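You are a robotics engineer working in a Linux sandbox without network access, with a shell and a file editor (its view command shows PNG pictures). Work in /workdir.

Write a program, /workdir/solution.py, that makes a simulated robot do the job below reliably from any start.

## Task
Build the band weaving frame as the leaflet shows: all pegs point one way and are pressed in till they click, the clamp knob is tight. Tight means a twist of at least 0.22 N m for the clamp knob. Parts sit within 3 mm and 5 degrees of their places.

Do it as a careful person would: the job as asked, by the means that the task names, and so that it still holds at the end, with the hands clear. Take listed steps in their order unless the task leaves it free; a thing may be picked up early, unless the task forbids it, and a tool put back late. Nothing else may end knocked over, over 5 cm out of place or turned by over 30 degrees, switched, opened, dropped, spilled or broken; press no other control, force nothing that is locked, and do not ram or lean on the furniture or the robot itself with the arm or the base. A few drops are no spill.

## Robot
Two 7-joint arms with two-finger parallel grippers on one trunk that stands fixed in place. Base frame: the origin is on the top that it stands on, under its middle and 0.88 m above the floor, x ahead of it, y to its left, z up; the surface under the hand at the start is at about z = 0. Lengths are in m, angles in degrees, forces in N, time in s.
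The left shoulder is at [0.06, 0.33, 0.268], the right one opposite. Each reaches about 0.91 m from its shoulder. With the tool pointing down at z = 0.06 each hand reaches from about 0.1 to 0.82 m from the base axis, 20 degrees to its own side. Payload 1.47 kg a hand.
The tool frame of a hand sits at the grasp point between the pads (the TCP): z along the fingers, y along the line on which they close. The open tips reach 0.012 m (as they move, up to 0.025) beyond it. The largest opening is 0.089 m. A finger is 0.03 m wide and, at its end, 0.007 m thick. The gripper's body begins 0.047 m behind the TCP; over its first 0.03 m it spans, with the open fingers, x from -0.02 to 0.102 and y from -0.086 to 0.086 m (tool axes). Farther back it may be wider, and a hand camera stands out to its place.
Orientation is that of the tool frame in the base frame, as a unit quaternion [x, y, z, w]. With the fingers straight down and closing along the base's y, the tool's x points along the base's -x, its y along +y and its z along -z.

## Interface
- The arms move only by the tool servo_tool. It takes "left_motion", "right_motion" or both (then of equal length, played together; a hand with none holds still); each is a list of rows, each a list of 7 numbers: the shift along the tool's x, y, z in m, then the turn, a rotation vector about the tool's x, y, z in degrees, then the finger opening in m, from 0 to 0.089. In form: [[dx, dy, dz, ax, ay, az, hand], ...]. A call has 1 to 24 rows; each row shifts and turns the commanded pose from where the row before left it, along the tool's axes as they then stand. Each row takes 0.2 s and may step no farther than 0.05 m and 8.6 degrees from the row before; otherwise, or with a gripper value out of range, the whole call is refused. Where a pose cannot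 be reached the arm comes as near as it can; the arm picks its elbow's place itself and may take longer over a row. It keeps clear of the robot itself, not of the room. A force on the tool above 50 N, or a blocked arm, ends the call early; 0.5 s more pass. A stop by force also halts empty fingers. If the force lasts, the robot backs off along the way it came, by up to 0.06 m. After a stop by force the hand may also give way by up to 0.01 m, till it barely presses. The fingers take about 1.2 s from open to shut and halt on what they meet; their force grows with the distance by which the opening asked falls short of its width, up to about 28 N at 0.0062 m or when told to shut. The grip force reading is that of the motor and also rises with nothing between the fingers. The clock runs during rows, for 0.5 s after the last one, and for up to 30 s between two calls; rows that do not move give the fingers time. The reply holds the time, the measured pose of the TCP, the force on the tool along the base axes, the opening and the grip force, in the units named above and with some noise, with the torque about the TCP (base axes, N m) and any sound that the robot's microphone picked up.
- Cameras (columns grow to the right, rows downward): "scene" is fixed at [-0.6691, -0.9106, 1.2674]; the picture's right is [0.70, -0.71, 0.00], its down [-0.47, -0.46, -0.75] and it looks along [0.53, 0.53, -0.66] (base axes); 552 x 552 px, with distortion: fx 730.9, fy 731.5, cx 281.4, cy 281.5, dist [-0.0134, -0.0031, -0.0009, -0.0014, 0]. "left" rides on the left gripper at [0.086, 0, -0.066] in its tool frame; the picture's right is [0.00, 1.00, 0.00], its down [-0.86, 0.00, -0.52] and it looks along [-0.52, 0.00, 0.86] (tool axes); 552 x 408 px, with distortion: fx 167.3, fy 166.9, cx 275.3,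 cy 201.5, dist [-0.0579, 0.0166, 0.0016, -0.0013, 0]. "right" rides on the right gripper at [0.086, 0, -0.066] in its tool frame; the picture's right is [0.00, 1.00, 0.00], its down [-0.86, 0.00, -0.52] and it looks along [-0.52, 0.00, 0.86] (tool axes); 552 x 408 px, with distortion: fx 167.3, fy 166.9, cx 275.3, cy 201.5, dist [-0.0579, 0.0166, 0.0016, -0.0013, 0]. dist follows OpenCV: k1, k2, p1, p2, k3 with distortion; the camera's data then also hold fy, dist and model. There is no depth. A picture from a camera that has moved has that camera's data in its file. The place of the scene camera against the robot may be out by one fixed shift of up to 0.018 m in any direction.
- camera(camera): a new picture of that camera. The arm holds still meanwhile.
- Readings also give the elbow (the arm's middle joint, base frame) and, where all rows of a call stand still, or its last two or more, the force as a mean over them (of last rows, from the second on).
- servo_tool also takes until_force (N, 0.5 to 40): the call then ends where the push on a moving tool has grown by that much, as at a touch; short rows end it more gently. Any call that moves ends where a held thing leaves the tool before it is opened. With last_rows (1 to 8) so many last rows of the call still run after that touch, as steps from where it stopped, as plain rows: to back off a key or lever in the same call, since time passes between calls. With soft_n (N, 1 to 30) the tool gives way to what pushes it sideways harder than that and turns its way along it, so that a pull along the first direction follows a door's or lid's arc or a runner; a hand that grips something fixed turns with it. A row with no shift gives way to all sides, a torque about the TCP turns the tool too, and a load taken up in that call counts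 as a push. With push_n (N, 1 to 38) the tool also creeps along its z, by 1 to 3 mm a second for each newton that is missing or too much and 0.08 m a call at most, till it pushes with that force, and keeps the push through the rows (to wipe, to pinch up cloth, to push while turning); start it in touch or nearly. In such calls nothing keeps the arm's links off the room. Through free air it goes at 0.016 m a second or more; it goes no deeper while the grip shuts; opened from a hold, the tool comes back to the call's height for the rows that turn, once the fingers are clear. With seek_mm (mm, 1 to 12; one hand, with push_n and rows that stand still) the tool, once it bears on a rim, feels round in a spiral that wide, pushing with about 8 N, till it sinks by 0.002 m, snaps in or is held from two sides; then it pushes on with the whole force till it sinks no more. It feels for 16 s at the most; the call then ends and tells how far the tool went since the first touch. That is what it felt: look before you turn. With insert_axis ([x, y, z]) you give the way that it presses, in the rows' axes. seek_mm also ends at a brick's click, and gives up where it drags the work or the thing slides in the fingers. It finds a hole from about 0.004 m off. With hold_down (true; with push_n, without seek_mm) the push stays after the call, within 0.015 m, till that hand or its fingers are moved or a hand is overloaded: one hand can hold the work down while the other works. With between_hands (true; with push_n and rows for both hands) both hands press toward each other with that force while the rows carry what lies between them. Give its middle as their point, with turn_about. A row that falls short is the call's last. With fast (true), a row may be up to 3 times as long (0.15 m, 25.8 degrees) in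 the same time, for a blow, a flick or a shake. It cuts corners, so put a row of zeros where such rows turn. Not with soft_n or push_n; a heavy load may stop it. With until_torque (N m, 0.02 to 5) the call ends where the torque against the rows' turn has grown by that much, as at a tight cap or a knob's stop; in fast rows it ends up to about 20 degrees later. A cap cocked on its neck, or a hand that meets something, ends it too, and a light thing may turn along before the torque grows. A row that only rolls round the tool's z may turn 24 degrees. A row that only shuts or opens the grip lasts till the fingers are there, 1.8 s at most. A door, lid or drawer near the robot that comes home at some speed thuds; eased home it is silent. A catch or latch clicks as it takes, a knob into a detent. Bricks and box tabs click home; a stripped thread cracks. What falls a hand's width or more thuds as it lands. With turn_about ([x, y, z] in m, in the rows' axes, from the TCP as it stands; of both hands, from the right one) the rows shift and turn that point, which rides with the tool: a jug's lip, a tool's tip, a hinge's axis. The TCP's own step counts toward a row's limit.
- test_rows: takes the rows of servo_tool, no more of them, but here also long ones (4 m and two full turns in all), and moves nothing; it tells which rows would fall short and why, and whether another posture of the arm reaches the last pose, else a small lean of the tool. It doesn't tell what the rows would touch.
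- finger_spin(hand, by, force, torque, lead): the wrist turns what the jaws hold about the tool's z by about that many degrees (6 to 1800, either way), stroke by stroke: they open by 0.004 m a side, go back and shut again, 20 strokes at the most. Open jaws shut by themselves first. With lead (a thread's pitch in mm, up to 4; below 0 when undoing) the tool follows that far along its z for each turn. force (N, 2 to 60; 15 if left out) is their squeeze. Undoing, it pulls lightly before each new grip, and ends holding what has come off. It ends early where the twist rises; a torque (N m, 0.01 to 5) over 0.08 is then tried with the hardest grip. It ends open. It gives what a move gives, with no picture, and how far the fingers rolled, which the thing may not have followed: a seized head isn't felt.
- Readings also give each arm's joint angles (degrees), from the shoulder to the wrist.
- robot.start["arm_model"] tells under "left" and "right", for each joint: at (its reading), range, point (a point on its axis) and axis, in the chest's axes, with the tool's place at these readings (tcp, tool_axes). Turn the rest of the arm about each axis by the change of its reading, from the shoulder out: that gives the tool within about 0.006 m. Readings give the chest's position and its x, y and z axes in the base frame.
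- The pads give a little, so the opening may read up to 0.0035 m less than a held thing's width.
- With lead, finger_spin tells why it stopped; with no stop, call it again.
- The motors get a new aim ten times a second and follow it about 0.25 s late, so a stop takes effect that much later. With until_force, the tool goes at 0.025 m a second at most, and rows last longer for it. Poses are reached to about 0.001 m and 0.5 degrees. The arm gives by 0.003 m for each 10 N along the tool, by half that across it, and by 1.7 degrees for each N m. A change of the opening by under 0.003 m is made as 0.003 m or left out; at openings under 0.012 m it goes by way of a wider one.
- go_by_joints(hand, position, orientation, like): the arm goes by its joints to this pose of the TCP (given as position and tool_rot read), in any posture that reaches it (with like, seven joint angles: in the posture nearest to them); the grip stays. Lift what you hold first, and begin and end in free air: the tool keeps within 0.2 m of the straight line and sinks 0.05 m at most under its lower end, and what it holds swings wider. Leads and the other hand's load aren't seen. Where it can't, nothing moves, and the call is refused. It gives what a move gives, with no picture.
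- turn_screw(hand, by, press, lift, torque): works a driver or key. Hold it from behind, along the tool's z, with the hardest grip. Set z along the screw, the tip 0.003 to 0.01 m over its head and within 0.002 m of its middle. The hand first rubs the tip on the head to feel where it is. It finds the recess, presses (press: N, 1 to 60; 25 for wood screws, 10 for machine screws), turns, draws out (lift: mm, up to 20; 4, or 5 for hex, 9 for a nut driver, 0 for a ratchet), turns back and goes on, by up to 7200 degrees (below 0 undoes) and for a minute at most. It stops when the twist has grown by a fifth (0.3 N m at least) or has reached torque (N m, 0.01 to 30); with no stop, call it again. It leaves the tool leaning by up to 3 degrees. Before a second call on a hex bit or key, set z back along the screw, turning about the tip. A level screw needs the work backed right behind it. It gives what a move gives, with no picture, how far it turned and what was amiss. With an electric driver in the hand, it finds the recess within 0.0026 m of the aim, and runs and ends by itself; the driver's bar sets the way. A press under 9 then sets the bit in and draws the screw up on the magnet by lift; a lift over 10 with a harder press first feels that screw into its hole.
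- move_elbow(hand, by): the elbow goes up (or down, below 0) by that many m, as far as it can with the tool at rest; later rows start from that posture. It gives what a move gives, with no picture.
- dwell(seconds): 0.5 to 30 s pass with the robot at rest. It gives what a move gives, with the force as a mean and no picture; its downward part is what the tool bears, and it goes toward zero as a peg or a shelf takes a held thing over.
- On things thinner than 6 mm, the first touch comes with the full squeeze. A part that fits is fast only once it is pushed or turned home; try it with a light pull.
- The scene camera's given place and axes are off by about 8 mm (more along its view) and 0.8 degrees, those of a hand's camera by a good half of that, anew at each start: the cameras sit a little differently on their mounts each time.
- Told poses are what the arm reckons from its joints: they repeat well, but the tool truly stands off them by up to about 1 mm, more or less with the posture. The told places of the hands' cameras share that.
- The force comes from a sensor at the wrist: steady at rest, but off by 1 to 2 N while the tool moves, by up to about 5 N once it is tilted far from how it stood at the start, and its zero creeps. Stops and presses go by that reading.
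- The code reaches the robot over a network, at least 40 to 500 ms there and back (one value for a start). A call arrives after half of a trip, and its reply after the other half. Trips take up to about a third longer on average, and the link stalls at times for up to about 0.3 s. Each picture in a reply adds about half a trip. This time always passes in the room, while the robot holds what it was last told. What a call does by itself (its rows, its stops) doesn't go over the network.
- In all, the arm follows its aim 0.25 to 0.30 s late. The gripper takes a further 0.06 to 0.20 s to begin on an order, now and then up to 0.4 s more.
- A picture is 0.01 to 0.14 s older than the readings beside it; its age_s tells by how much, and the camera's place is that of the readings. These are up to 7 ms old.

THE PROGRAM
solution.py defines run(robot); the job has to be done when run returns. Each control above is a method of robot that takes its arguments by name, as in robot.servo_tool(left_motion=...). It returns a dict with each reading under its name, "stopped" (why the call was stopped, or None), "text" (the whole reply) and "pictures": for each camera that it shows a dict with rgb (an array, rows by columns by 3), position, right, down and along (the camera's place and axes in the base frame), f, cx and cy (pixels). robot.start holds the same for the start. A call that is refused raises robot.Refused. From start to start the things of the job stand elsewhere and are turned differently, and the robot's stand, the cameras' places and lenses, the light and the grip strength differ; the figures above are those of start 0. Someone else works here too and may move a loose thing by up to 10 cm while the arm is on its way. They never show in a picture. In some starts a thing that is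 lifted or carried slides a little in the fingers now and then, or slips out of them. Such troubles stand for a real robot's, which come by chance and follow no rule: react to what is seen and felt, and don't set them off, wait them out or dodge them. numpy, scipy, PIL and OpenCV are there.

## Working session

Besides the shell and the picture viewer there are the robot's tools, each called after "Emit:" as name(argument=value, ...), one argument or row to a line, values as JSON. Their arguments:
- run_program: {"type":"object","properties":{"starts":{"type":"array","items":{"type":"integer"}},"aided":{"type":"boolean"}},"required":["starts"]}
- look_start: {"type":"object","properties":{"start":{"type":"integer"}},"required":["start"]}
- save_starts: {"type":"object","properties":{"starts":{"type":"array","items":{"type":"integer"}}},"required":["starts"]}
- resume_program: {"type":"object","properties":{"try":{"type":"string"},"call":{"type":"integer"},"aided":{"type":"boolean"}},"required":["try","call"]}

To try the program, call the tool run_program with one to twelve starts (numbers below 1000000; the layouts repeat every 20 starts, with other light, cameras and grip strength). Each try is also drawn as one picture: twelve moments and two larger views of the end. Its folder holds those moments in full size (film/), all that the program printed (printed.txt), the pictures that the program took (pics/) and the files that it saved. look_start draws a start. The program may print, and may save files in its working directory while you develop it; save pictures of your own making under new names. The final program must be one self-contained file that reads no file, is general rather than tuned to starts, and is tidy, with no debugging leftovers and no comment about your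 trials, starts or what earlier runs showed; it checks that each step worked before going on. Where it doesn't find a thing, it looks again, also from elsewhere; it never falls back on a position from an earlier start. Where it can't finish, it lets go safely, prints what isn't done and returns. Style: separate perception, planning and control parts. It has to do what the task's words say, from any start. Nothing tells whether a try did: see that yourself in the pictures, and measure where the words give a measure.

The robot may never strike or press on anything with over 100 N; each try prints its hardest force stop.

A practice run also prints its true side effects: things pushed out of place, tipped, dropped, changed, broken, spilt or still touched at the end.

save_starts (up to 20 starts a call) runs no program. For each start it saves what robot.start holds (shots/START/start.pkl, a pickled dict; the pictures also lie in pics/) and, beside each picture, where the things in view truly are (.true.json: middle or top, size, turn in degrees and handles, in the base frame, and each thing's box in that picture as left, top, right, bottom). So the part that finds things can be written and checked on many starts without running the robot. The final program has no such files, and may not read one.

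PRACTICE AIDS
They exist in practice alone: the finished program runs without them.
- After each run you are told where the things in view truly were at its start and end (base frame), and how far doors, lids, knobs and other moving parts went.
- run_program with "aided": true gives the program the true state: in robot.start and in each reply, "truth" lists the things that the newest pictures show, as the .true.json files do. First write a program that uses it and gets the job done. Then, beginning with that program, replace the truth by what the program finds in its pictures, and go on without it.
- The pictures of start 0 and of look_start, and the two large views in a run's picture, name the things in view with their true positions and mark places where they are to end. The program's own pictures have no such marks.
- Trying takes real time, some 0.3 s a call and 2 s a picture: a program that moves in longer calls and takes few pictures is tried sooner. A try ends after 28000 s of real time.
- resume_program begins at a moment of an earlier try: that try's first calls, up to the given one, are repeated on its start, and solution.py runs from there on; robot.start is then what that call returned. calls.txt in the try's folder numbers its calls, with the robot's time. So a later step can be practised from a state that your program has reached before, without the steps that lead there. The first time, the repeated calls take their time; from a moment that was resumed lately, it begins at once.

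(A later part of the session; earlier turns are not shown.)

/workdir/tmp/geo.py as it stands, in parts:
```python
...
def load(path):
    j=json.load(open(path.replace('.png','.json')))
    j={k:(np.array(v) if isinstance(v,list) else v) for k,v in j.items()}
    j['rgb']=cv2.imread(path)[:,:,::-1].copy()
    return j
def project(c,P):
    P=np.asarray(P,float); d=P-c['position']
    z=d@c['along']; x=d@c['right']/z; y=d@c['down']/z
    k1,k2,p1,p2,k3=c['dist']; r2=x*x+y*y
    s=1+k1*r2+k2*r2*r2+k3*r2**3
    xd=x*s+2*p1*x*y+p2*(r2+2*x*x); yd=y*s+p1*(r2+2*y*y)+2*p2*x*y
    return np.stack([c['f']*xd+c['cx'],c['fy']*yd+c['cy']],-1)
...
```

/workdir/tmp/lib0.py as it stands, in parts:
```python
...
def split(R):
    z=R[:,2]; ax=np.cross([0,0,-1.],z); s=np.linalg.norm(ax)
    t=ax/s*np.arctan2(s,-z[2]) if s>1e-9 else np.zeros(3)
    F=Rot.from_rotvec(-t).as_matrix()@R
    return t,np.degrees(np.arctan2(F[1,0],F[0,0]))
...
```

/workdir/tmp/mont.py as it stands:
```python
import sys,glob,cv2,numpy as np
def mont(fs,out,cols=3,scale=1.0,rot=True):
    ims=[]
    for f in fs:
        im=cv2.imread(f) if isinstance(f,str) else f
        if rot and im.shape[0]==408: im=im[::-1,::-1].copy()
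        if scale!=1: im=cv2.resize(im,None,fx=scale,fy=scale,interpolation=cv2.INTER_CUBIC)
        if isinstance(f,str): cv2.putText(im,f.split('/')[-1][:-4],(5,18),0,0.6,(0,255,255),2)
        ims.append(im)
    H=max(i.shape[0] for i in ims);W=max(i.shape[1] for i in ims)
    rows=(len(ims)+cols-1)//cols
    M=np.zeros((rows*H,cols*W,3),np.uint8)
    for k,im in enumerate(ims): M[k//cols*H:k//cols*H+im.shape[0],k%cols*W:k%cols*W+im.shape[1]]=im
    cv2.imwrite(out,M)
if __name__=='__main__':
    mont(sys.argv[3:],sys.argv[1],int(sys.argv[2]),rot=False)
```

View /workdir/tmp/a.png

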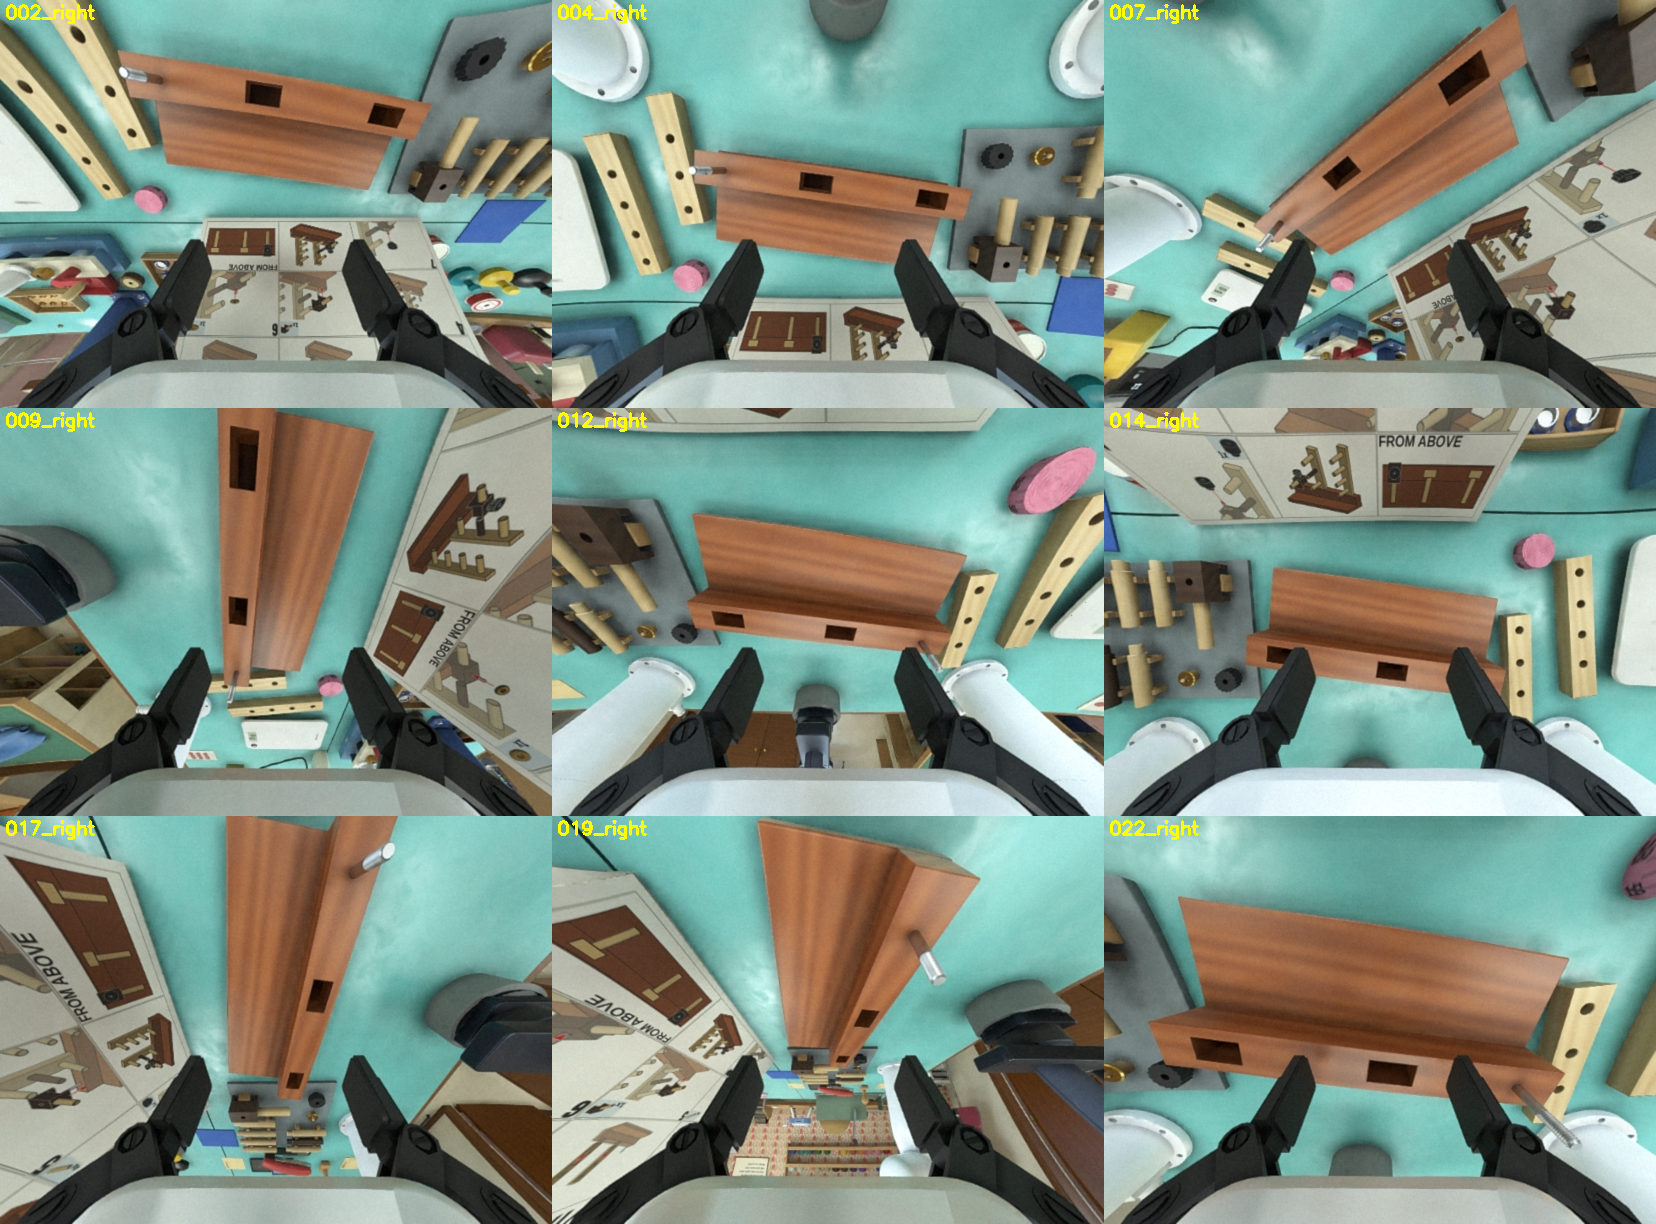

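View /workdir/tmp/b.png

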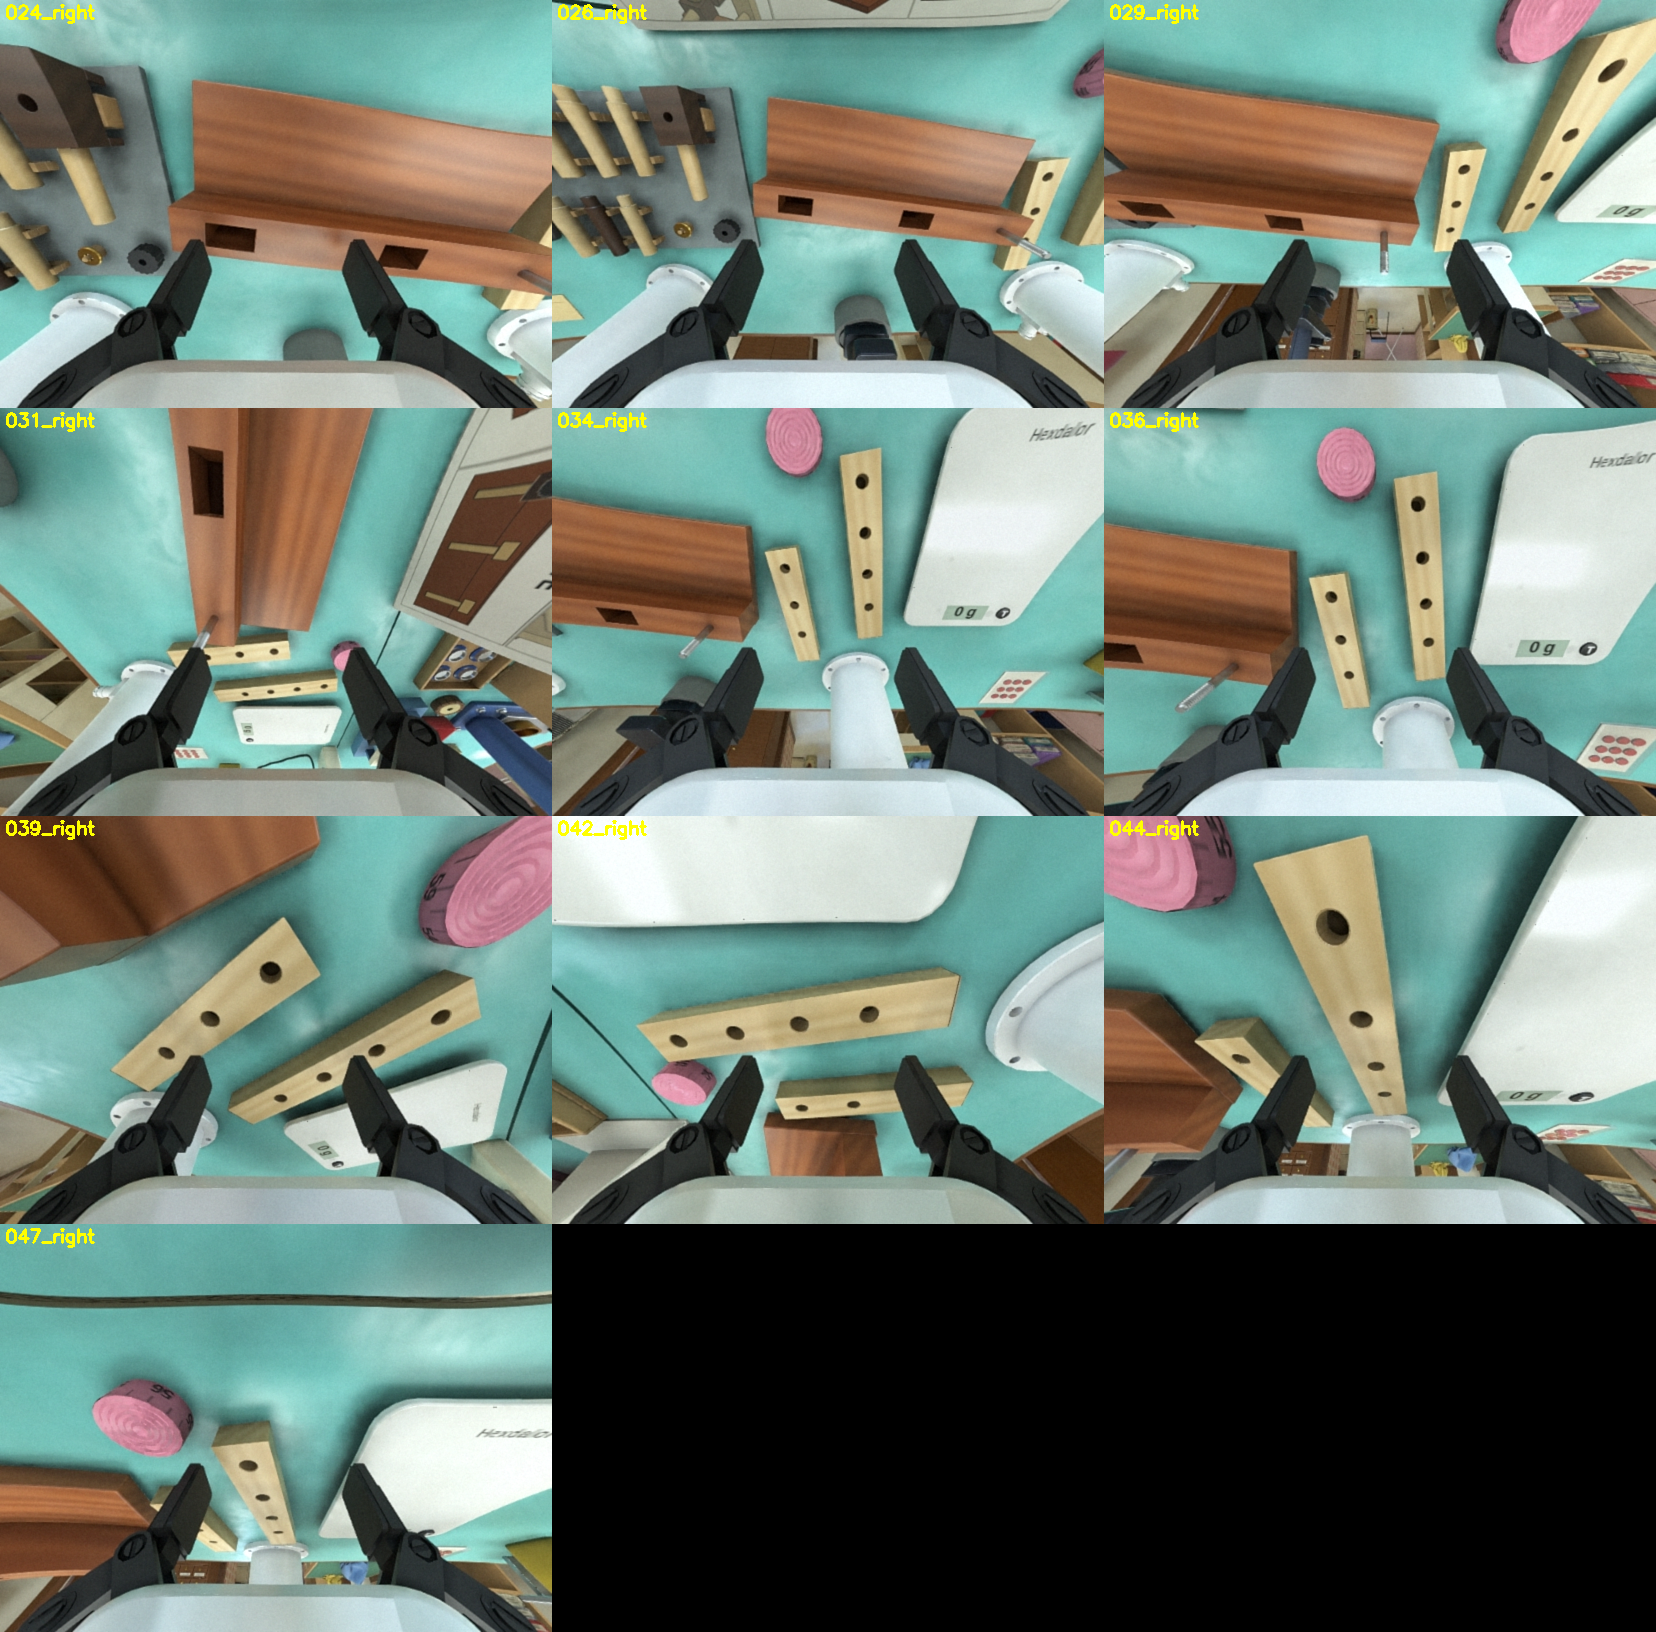

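View /workdir/tmp/c.png

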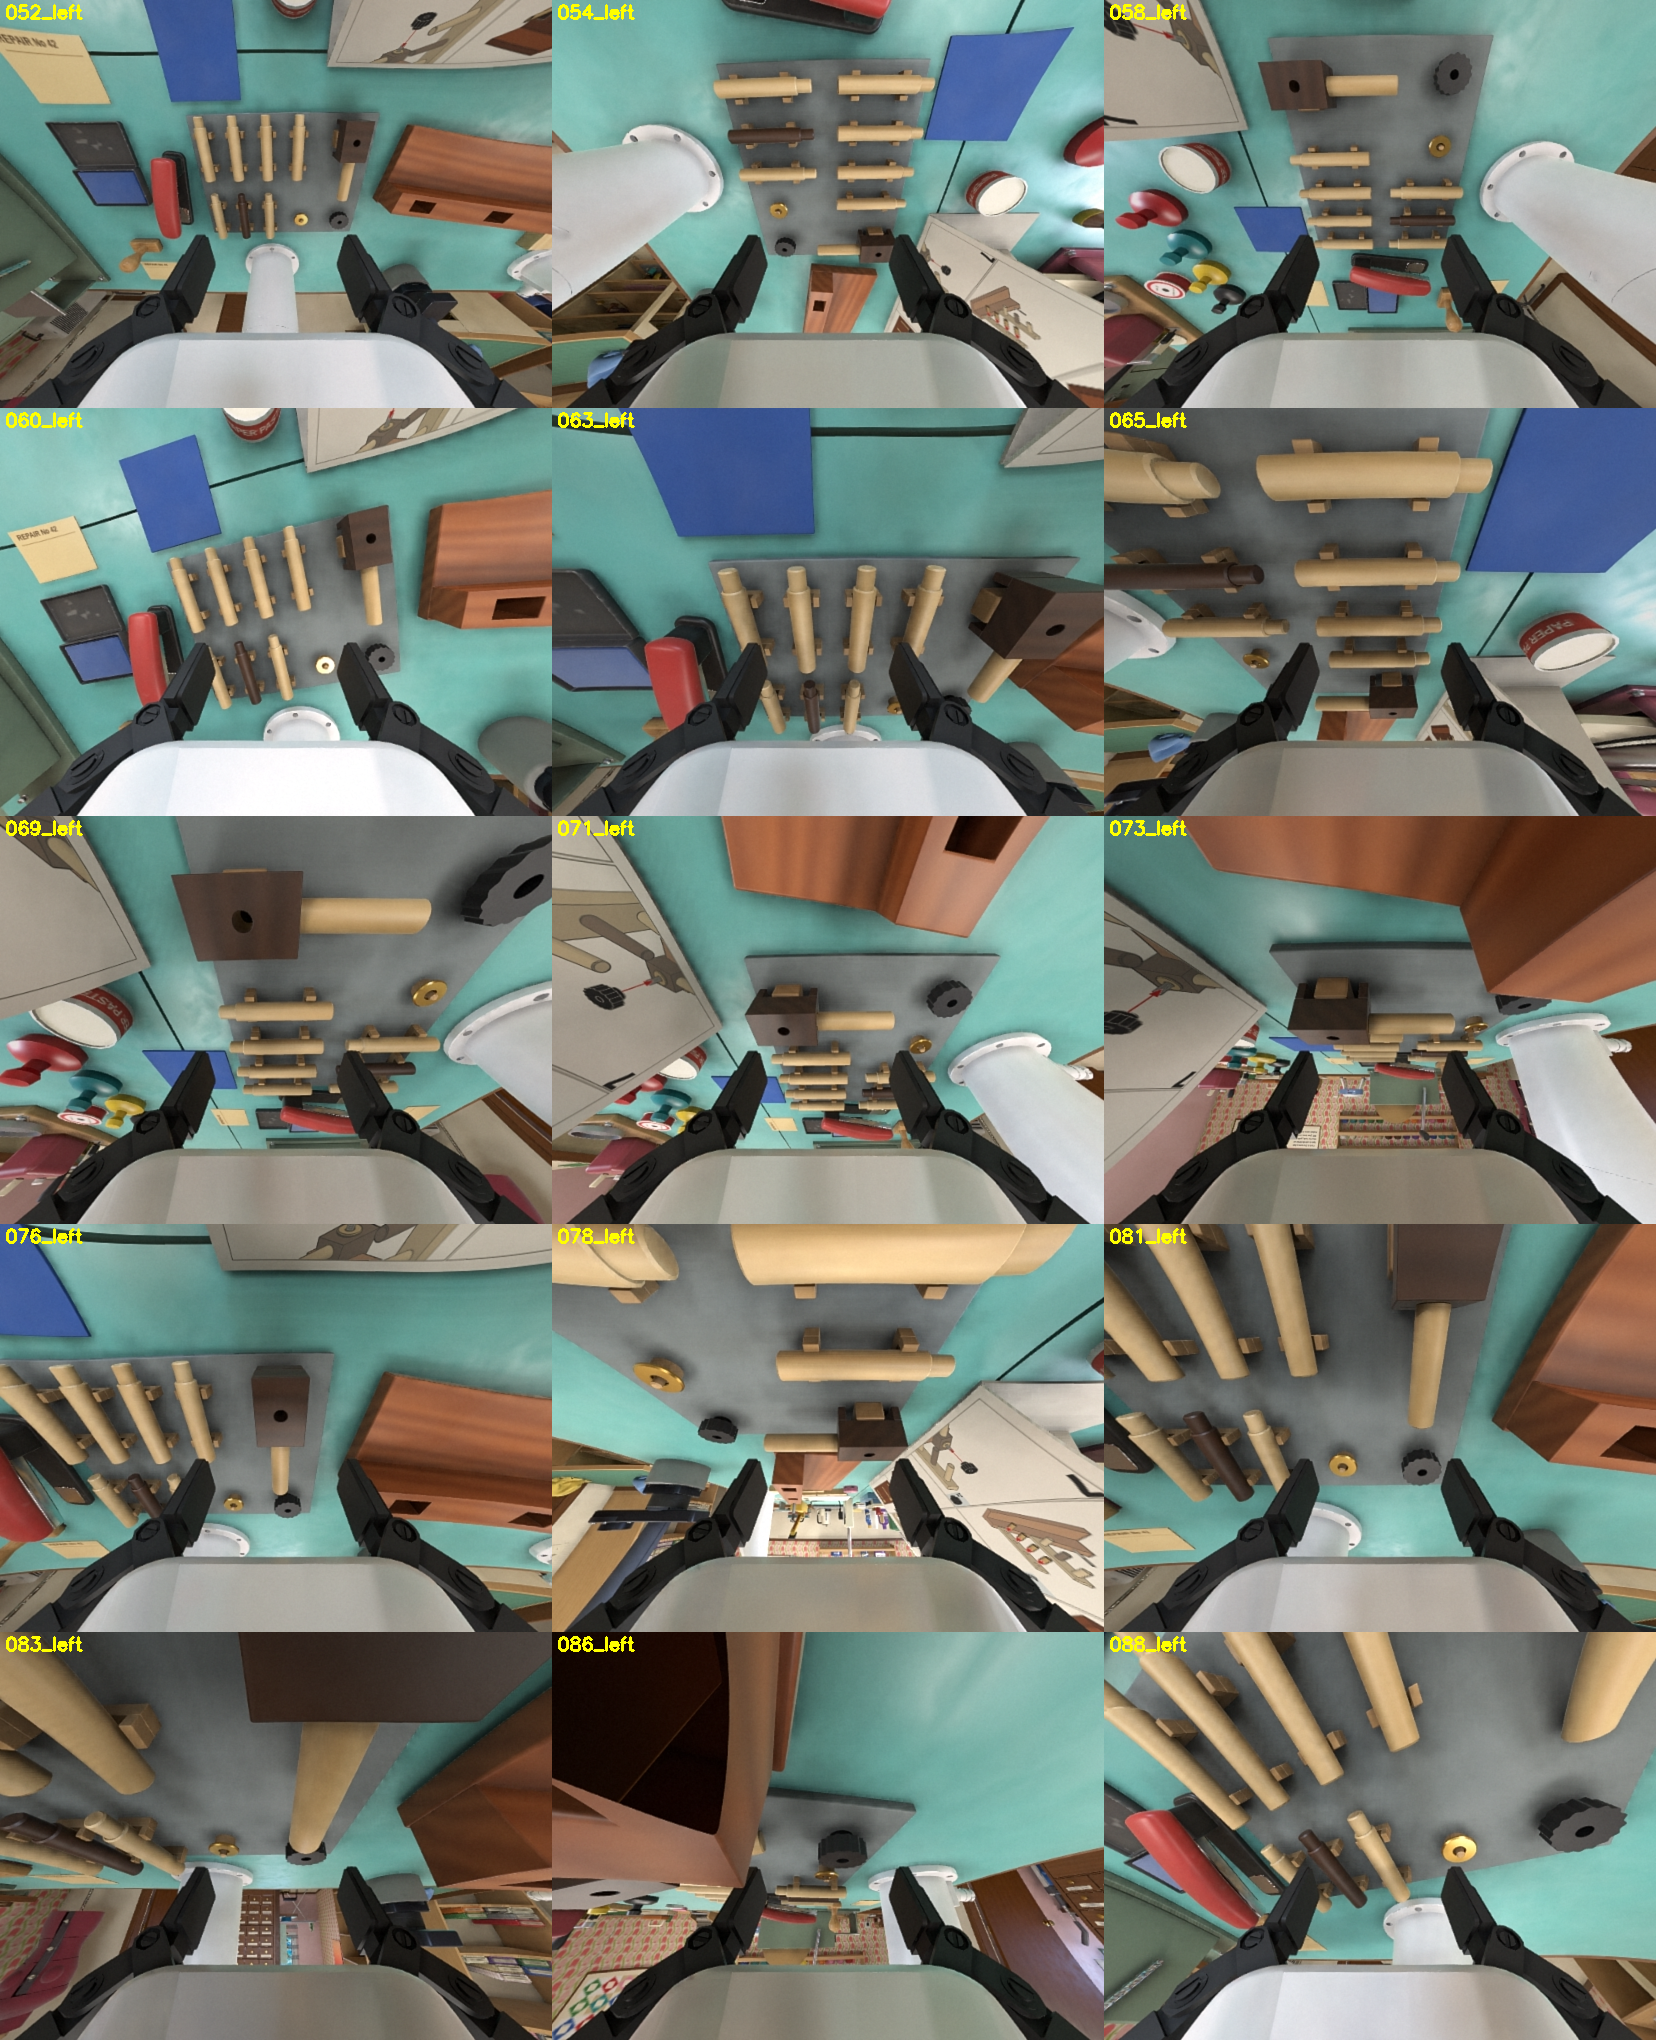

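```bash
cd /workdir; cat > tmp/meas.py <<'E'
import sys,glob; sys.path.insert(0,'/workdir/tmp')
from geo import *
from scipy.spatial.transform import Rotation as Rot
from scipy.optimize import least_squares
from scipy.ndimage import map_coordinates
def RZ(a): return Rot.from_euler('z',a,degrees=True).as_matrix()
def corr(c,d):
    c=dict(c); A=np.stack([c['right'],c['down'],c['along']],1)
    u,_,vt=np.linalg.svd(A);A=u@vt
    c['position']=c['position']+A@d[:3]; A=A@Rot.from_rotvec(d[3:]).as_matrix()
    c['right'],c['down'],c['along']=A.T
    return c
def seg(a,b,n=None,m=0.06):
    a=np.array(a,float);b=np.array(b,float)
    t=np.linspace(m,1-m,n or 12)[:,None]
    return a+t*(b-a),np.tile((b-a)/np.linalg.norm(b-a),(len(t),1))
def circ(c,ax,r,n=16):
    ax=np.array(ax,float); u=np.cross(ax,[0.3,0.5,0.81]);u/=np.linalg.norm(u);v=np.cross(ax,u)
    a=np.arange(n)[:,None]*2*np.pi/n
    return np.array(c)+r*(np.cos(a)*u+np.sin(a)*v),-np.sin(a)*u+np.cos(a)*v
def loop(ps,n=None): return [seg(ps[i],ps[(i+1)%len(ps)],n if n else None,0.12) for i in range(len(ps))]
def rect(x0,x1,y0,y1,z,n=None): return loop([(x0,y0,z),(x1,y0,z),(x1,y1,z),(x0,y1,z)],n)
def boxe(lo,hi,n=10):
    o=rect(lo[0],hi[0],lo[1],hi[1],hi[2],n)+rect(lo[0],hi[0],lo[1],hi[1],lo[2],n)
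    for x in (lo[0],hi[0]):
        for y in (lo[1],hi[1]): o.append(seg((x,y,lo[2]),(x,y,hi[2]),4,0.2))
    return o
def sil(a,b,r,eye,n=8):
    a=np.array(a,float);b=np.array(b,float);ax=(b-a)/np.linalg.norm(b-a)
    e=eye-a;e=e-ax*(e@ax);D=np.linalg.norm(e);e/=D;s=np.cross(ax,e);c=min(r/D,.99)
    return [seg(a+r*(c*e+k*np.sqrt(1-c*c)*s),b+r*(c*e+k*np.sqrt(1-c*c)*s),n,0.1) for k in(1,-1)]
def hidden(P,eye,boxes,eps=0.0004):
    h=np.zeros(len(P),bool);d=eye-P;d=np.where(abs(d)<1e-9,1e-9,d)
    for lo,hi in boxes:
        t0=(np.array(lo)+eps-P)/d;t1=(np.array(hi)-eps-P)/d
        a=np.minimum(t0,t1).max(1);b=np.maximum(t0,t1).min(1)
        h|=(a<b)&(b>0)&(a<1)
    return h
def gmask(uv):
    u,v=uv.T
    return (u<6)|(u>545)|(v<6)|(v>325)|((v>228)&((abs(abs(u-278)-88-(v-228)*0.62)<26+(v-228)*0.62)))
def search(img,uv,n,r):
    s=np.arange(-r-1,r+1.01,0.5)
    acc=0
    for k in(-1,0,1):
        t=np.stack([-n[:,1],n[:,0]],1)*k
        Q=uv[:,None]+t[:,None]+s[None,:,None]*n[:,None]
        acc=acc+np.stack([map_coordinates(img[...,ch],[Q[...,1],Q[...,0]],order=1,mode='nearest') for ch in range(3)],-1)/3
    g=np.linalg.norm(acc[:,2:]-acc[:,:-2],axis=-1);s=s[1:-1]
    k=np.clip((g*np.exp(-0.5*(s/r)**2)).argmax(1),1,len(s)-2);i=np.arange(len(k))
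    for _ in range(2):
        k=np.clip(k+np.sign(g[i,k+1]-g[i,k-1]).astype(int)*(np.maximum(g[i,k+1],g[i,k-1])>g[i,k]),1,len(s)-2)
    a,b,c=g[i,k-1],g[i,k],g[i,k+1]
    off=s[k]+0.25*(a-c)/np.minimum(a-2*b+c,-1e-6)
    return off,b*(b>=np.maximum(a,c))
def fit(cams,model,p,free,ranges=(8,6,4,3,2,2),minc=8,draw=None,show=()):
    # model(p,cam)-> list of (P,T,vis)
    p=dict(p)
    cal=['cx','cy','cz','rx','ry','rz']
    def cam(c,p): return corr(c,np.array([p[k] for k in cal]))
    def pts(c,p):
        cc=cam(c,p);o=model(p,cc)
        return cc,np.vstack([a[0] for a in o]),np.vstack([a[1] for a in o]),np.concatenate([a[2] for a in o])
    for r in ranges:
        obs=[]
        for c in cams:
            cc,P,T,vis=pts(c,p);uv=project(cc,P);t=project(cc,P+T*1e-4)-uv;t/=np.linalg.norm(t,axis=1,keepdims=True)+1e-12
            n=np.stack([t[:,1],-t[:,0]],1);d=P-cc['position']
            vis=vis&~gmask(uv)&(d@cc['along']>0.4*np.linalg.norm(d,axis=1))
            idx=np.nonzero(vis)[0]
            if len(idx)==0: obs.append((idx,uv[idx],n[idx]));continue
            off,g=search(c['rgb'].astype(np.float32),uv[idx],n[idx],r)
            ok=g>minc;idx=idx[ok]
            obs.append((idx,uv[idx]+off[ok,None]*n[idx],n[idx]))
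        def res(x):
            q=dict(p);q.update(zip(free,x));o=[]
            for c,(idx,m,n) in zip(cams,obs):
                cc,P,_,_=pts(c,q);o.append(((project(cc,P[idx])-m)*n).sum(1))
            return np.concatenate(o)
        s=least_squares(res,[p[k] for k in free],loss='cauchy',f_scale=r/5,x_scale='jac',max_nfev=6)
        p.update(zip(free,s.x))
    print('n',len(s.fun),'med',np.median(abs(s.fun)).round(3))
    print({k:round(float(p[k])*1e3,2) if not k.endswith('yaw') else round(float(p[k]),2) for k in free})
    if draw:
        ims=[]
        for k in show:
            c=cams[k];idx,m,n=obs[k];cc,P,T,vis=pts(c,p);uv=project(cc,P[vis])
            im=cv2.resize(c['rgb'][:330,:,::-1],None,fx=1.5,fy=1.5,interpolation=cv2.INTER_CUBIC)
            for u in uv:
                if abs(u).max()<2000: cv2.circle(im,tuple(np.round(((u+.5)*1.5-.5)*8).astype(int)),9,(255,0,0),-1,cv2.LINE_AA,3)
            ims.append(im)
        from mont import mont
        mont(ims,draw,2,rot=False)
    return p
def place(es,boxes,R,t,eye):
    el=R.T@(eye-t)
    return [(P@R.T+t,T@R.T,~hidden(P,el,boxes)) for P,T in es]
E
cat > tmp/m1.py <<'E'
from meas import *
cams=[load(f) for f in sorted(glob.glob('/workdir/runs/004_start1/pics/*_right.png'))[1:]]
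p=dict(cx=0,cy=0,cz=0,rx=0,ry=0,rz=0,bx=0.28,by=-0.025,byaw=82,z0=0,th=0.02,H=0.06,r0=0.022,r1=0.061,m1=-0.02,m2=0.115,mw=0.0185,md=0.0105,my=0.0415,sx=-0.125,sr=0.004,st=0.106,L=0.16,W=0.065,
 sx_=0.208,sy_=-0.236,syaw=-83,tx_=0.275,ty_=-0.324,tyaw=-81,hr=0.0065,s0=-0.035,s1=0.015,s2=0.065,t0=-0.055,t1=-0.01,t2=0.035,t3=0.085)
def model(p,c):
    eye=c['position'];R=RZ(p['byaw']);t=np.array([p['bx'],p['by'],p['z0']]);el=R.T@(eye-t)
    L,W=p['L'],p['W']
    b=[((-L,-W,0),(L,W,p['th'])),((-L,p['r0'],0),(L,p['r1'],p['H']))]
    es=boxe(*b[0],n=14)+boxe((-L,p['r0'],p['th']),b[1][1],n=14)
    for m in(p['m1'],p['m2']): es+=rect(m-p['mw'],m+p['mw'],p['my']-p['md'],p['my']+p['md'],p['H'],5)
    es+=sil((p['sx'],p['my'],p['H']),(p['sx'],p['my'],p['st']),p['sr'],el)+[circ((p['sx'],p['my'],p['st']),(0,0,1),p['sr'],8)]
    o=place(es,b,R,t,eye)
    if p.get('posts'):
      for k,hl,hs in(('s',0.09,'012'),('t',0.1075,'0123')):
        b=[((-0.018,-hl,0),(0.018,hl,0.02))]
        es=boxe(*b[0])+[circ((0,p[k+h],0.02),(0,0,1),p['hr']) for h in hs]
        o+=place(es,b,RZ(p[k+'yaw']),np.array([p[k+'x_'],p[k+'y_'],p['z0']]),eye)
    return o
cal=['cx','cy','cz','rx','ry','rz']
p=fit(cams,model,p,cal+['th','H','r0','r1'],ranges=(10,8,6,4))
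p=fit(cams,model,p,cal+'bx by byaw z0 th H r0 r1 m1 m2 mw md my sx sr st L W'.split(),ranges=(4,3,2,2))
p['posts']=1
p=fit(cams,model,p,'s0 s1 s2 t0 t1 t2 t3'.split(),ranges=(10,8,6))
p=fit(cams,model,p,'sx_ sy_ syaw tx_ ty_ tyaw hr s0 s1 s2 t0 t1 t2 t3'.split(),ranges=(4,3,2,2),draw='/workdir/tmp/a.png',show=(7,9,15,16))
import pickle;pickle.dump(p,open('/workdir/tmp/p1.pkl','wb'))
E
cd tmp; time python3 m1.py
```

```text
n 2211 med 0.384
{'cx': 0.8, 'cy': -0.52, 'cz': 3.66, 'rx': 4.48, 'ry': -8.94, 'rz': -0.6, 'th': 21.08, 'H': 62.07, 'r0': 23.05, 'r1': 60.73}
n 2206 med 0.201
{'cx': 0.51, 'cy': -0.57, 'cz': 3.31, 'rx': 3.73, 'ry': -8.77, 'rz': 0.18, 'bx': 280.13, 'by': -24.48, 'byaw': 81.96, 'z0': 4.16, 'th': 17.16, 'H': 57.87, 'r0': 23.17, 'r1': 60.96, 'm1': -20.17, 'm2': 115.14, 'mw': 18.36, 'md': 10.22, 'my': 42.04, 'sx': -125.33, 'sr': 3.78, 'st': 102.63, 'L': 159.96, 'W': 64.79}
n 5152 med 0.926
{'s0': -29.38, 's1': 20.87, 's2': 69.67, 't0': -49.7, 't1': -4.31, 't2': 41.17, 't3': 86.17}
n 4372 med 0.314
{'sx_': 208.73, 'sy_': -232.78, 'syaw': -83.19, 'tx_': 274.68, 'ty_': -320.2, 'tyaw': -80.88, 'hr': 5.62, 's0': -30.9, 's1': 18.95, 's2': 68.6, 't0': -50.34, 't1': -4.64, 't2': 40.52, 't3': 85.19}
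real	1m27.146s
user	1m33.080s
sys	0m0.331s
```

View /workdir/tmp/a.png

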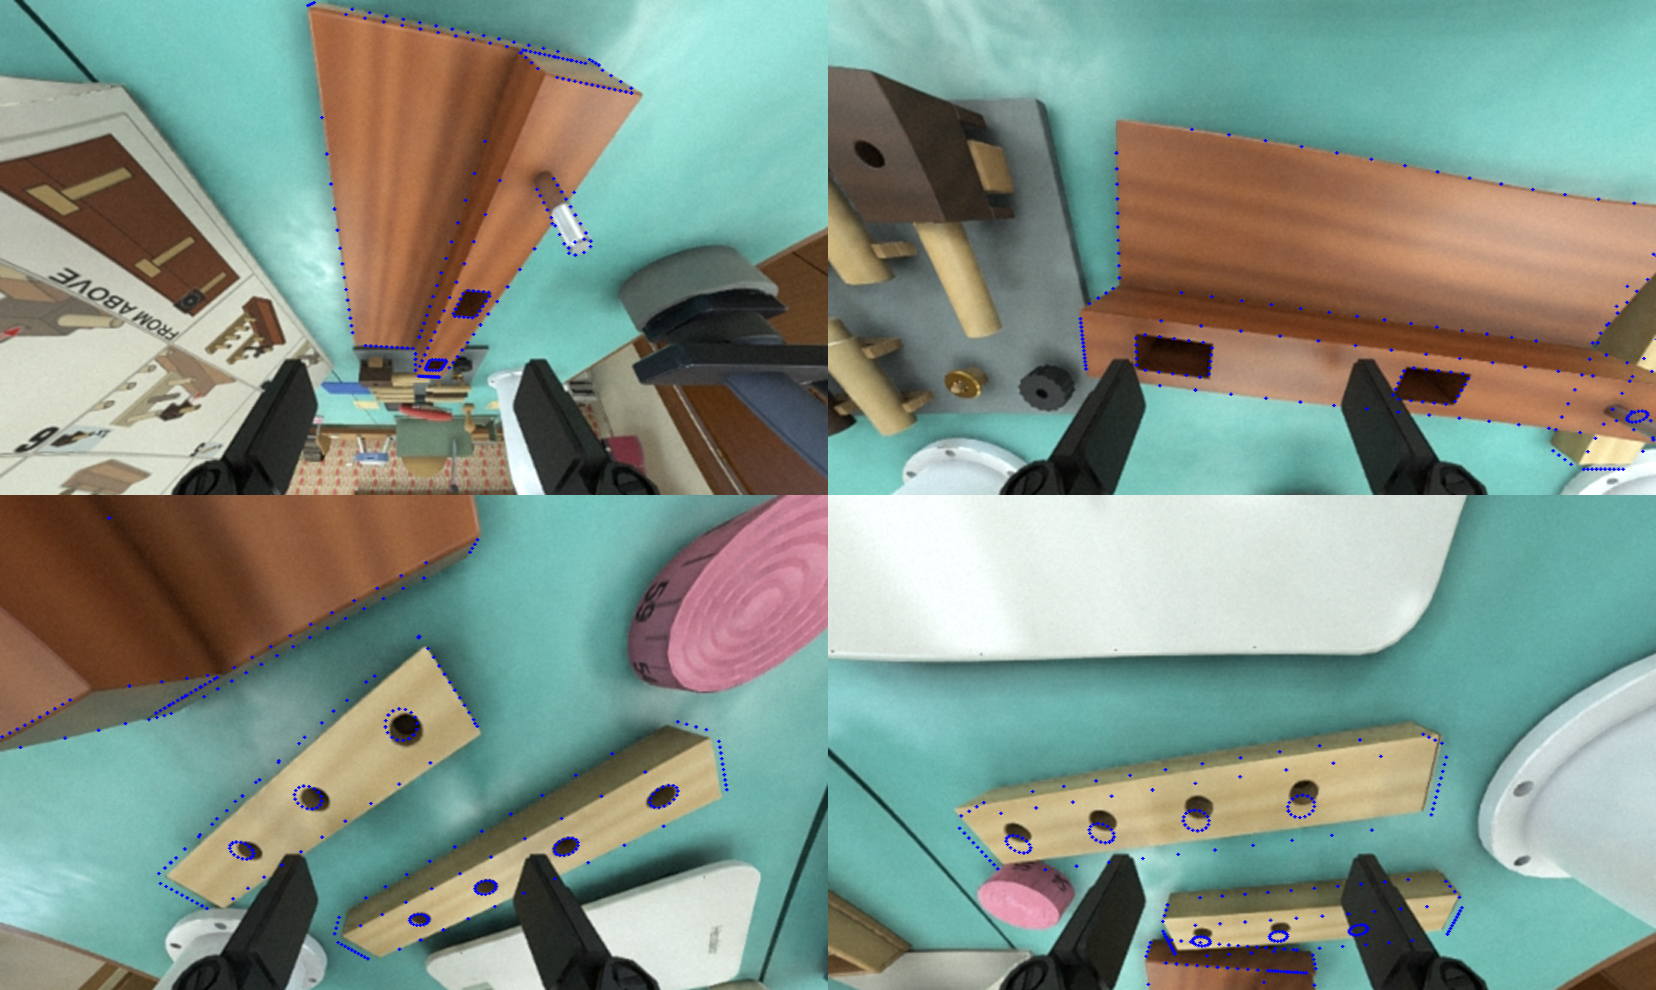

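```bash
cd /workdir/tmp; sed -i "s/^p=fit(cams,model,p,cal+\['th'.*/p.update(cx=0.0005,cy=-0.0006,cz=0.0033,rx=0.0037,ry=-0.0088,th=0.0213,H=0.062,r0=0.023,my=0.042,s0=-0.03,s1=0.02,s2=0.07,t0=-0.05,t1=-0.005,t2=0.04,t3=0.085)/; s/bx by byaw z0/bx by byaw/; s/ranges=(4,3,2,2))/ranges=(3,2))/; /ranges=(10,8,6))/d; s/'sx_ sy_ syaw tx_ ty_ tyaw hr s0 s1 s2 t0 t1 t2 t3'.split(),ranges=(4,3,2,2)/'sx_ sy_ syaw tx_ ty_ tyaw hr s0 s1 s2 t0 t1 t2 t3'.split(),ranges=(5,4,3,2)/" m1.py; (time python3 m1.py) 2>&1 | grep -v '^$' &
cat > m2.py <<'E'
from meas import *
fs=sorted(glob.glob('/workdir/runs/004_start1/pics/*_left.png'))[1:13]
cams=[load(f) for f in fs]
p=dict(cx=0,cy=0,cz=0,rx=0,ry=0,rz=0,ox=0.269,oy=0.310,oyaw=-89,pz=0.0245,pr=0.008,tr=0.006,tl=0.014,pl=0.094,y0=0.06,y1=-0.06,x0=-0.116,dx=0.046,
 bx=0.113,by=0.075,bz=0.008,kx=0.107,ky=-0.067,kr=0.017,kz=0.028,kh=0.004,kz0=0.016,wx=0.037,wy=-0.069,wr=0.013,wz=0.020,wh=0.0045,
 gx=0.0935,gy=0.0785,gw=0.018,gl=0.026,gt=0.05,gb=0.012,gi=0.0195,gu=0.03,gh=0.0045,gpz=0.035,gpr=0.008,gpl=0.09,TX=0.14,TY=0.115)
def model(p,c):
    eye=c['position'];R=RZ(p['oyaw']);t=np.array([p['ox'],p['oy'],0]);el=R.T@(eye-t)
    es=[];b=[]
    for y,n in((p['y0'],4),(p['y1'],3)):
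        for k in range(n):
            x=p['x0']+k*p['dx'];z=p['pz'];h=p['pl']/2;s=y+h-p['tl']
            es+=sil((x,y-h,z),(x,s,z),p['pr'],el)+sil((x,s,z),(x,y+h,z),p['tr'],el,3)
            for yy,r,sg in((y-h,p['pr'],-1),(s,p['pr'],1),(y+h,p['tr'],1)):
                P,T=circ((x,yy,z),(0,1,0),r,12);ok=((P-[x,yy,z])*(el-P)).sum(1)>0
                es.append((P,T)) if 0 else None
                m=np.where(ok,0,1)[:,None]*np.array([0,0,-1.0]); es.append((P+m*(p.get('hide',1)),T))
    b.append(((-2,-2,-2),(2,2,0.0)))
    es+=[circ((p['wx'],p['wy'],p['wz']),(0,0,1),p['wr']),circ((p['wx'],p['wy'],p['wz']),(0,0,1),p['wh'],8)]
    es+=[circ((p['kx'],p['ky'],p['kz']),(0,0,1),p['kr']),circ((p['kx'],p['ky'],p['kz']),(0,0,1),p['kh'],8)]
    g=((p['gx']-p['gw'],p['gy']-p['gl'],p['gb']),(p['gx']+p['gw'],p['gy']+p['gl'],p['gt']))
    b.append(g);es+=boxe(*g,n=6)+[circ((p['gx'],p['gy'],p['gt']),(0,0,1),p['gh'],8)]
    es+=sil((p['gx'],p['gy']-p['gl'],p['gpz']),(p['gx'],p['gy']-p['gpl'],p['gpz']),p['gpr'],el)
    es+=rect(-p['TX'],p['TX'],-p['TY'],p['TY'],p['bz'],14)
    return place(es,b,R,t,eye)
cal=['cx','cy','cz','rx','ry','rz']
if __name__=='__main__':
  p=fit(cams,model,p,cal,ranges=(8,6,4),draw='/workdir/tmp/b.png',show=(2,5,6,7))
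  import pickle;pickle.dump(p,open('/workdir/tmp/p2.pkl','wb'))
E
python3 m2.py; wait
```

```text
n 3931 med 0.937
{'cx': -1.08, 'cy': 0.14, 'cz': -3.76, 'rx': 4.43, 'ry': 4.49, 'rz': -10.84}
n 2194 med 0.221
{'cx': 0.51, 'cy': -0.61, 'cz': 3.49, 'rx': 4.07, 'ry': -8.84, 'rz': 0.38, 'bx': 280.12, 'by': -24.45, 'byaw': 81.96, 'th': 21.13, 'H': 61.81, 'r0': 23.15, 'r1': 60.96, 'm1': -20.19, 'm2': 115.12, 'mw': 18.36, 'md': 10.22, 'my': 42.03, 'sx': -125.33, 'sr': 3.8, 'st': 106.54, 'L': 159.95, 'W': 64.79}
n 5110 med 0.267
{'sx_': 208.64, 'sy_': -236.33, 'syaw': -83.25, 'tx_': 276.04, 'ty_': -324.62, 'tyaw': -80.85, 'hr': 5.94, 's0': -32.31, 's1': 17.92, 's2': 68.13, 't0': -53.09, 't1': -6.88, 't2': 39.27, 't3': 85.46}
real	0m45.363s
user	0m46.142s
sys	0m0.200s
```

View /workdir/tmp/b.png

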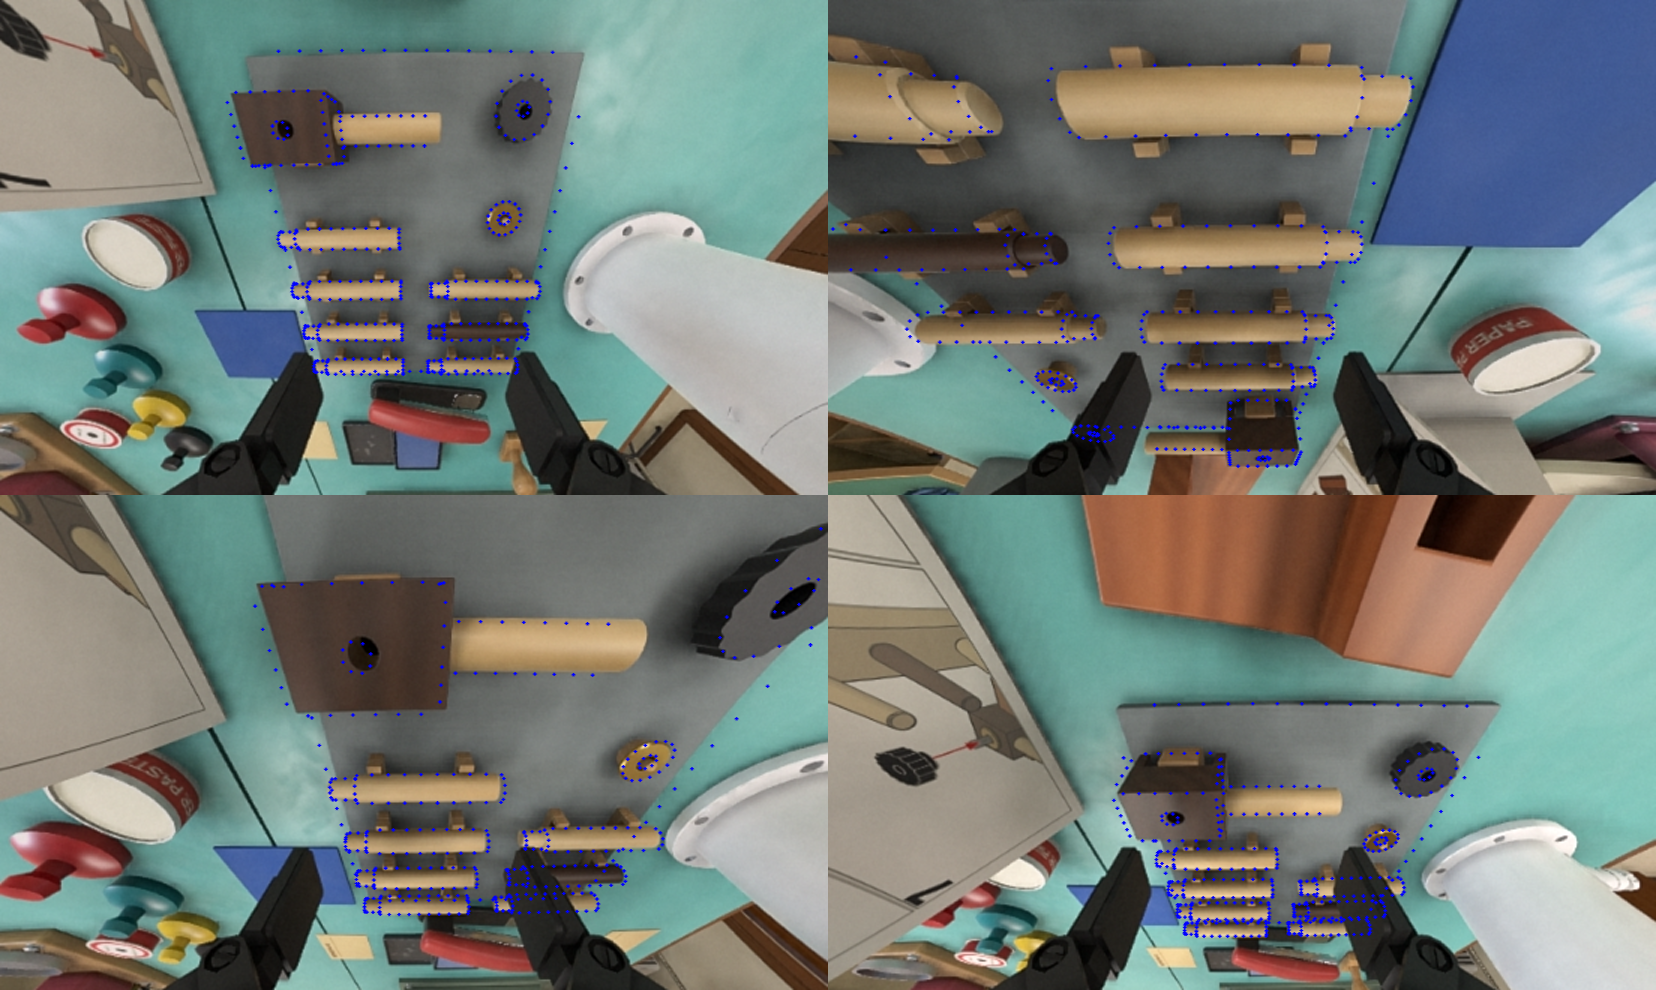

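```bash
cd /workdir/tmp; cat > m3.py <<'E'
from m2 import *
import pickle
p=pickle.load(open('p2.pkl','rb')); p.update(TY=0.108,gy=0.077,gpl=0.09)
p=fit(cams[:11],model,p,cal+'ox oy oyaw pz pr tr tl pl y0 y1 TX TY bz kx ky kr kz kh wx wy wr wz wh gx gy gw gl gt gb gh gpz gpr'.split(),ranges=(4,3,2,2))
pickle.dump(p,open('p3.pkl','wb'))
def crop(f,x,y,s=50):
    im=cv2.imread(f'/workdir/runs/004_start1/pics/{f}.png').astype(np.float32)
    im=(255*(im/255)**0.65).astype(np.uint8)
    return cv2.resize(im[y-s:y+s,x-s:x+s][::-1,::-1],(400,400),interpolation=cv2.INTER_CUBIC)
from mont import mont
mont([crop('073_left',228,195),crop('078_left',320,205),crop('024_right',80,100,70),crop('078_left',108,152,35),crop('083_left',222,215,25),crop('086_left',288,220,35),crop('078_left',165,205,30),crop('069_left',430,177,25)],'a.png',4,rot=False)
E
python3 m3.py
```

```text
n 3700 med 0.368
{'cx': -0.01, 'cy': 1.73, 'cz': -4.86, 'rx': 9.7, 'ry': -0.56, 'rz': -2.86, 'ox': 268.86, 'oy': 309.74, 'oyaw': -88.95, 'pz': 25.31, 'pr': 7.92, 'tr': 5.92, 'tl': 13.67, 'pl': 92.52, 'y0': 61.27, 'y1': -57.66, 'TX': 139.0, 'TY': 109.93, 'bz': 8.41, 'kx': 104.32, 'ky': -69.66, 'kr': 16.23, 'kz': 29.41, 'kh': 3.93, 'wx': 34.53, 'wy': -69.48, 'wr': 12.13, 'wz': 21.44, 'wh': 4.52, 'gx': 94.44, 'gy': 75.2, 'gw': 17.81, 'gl': 26.27, 'gt': 51.15, 'gb': 13.93, 'gh': 4.52, 'gpz': 39.69, 'gpr': 7.8}/workdir/tmp/meas.py:31: RuntimeWarning: invalid value encountered in sqrt
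  return [seg(a+r*(c*e+k*np.sqrt(1-c*c)*s),b+r*(c*e+k*np.sqrt(1-c*c)*s),n,0.1) for k in(1,-1)]
```

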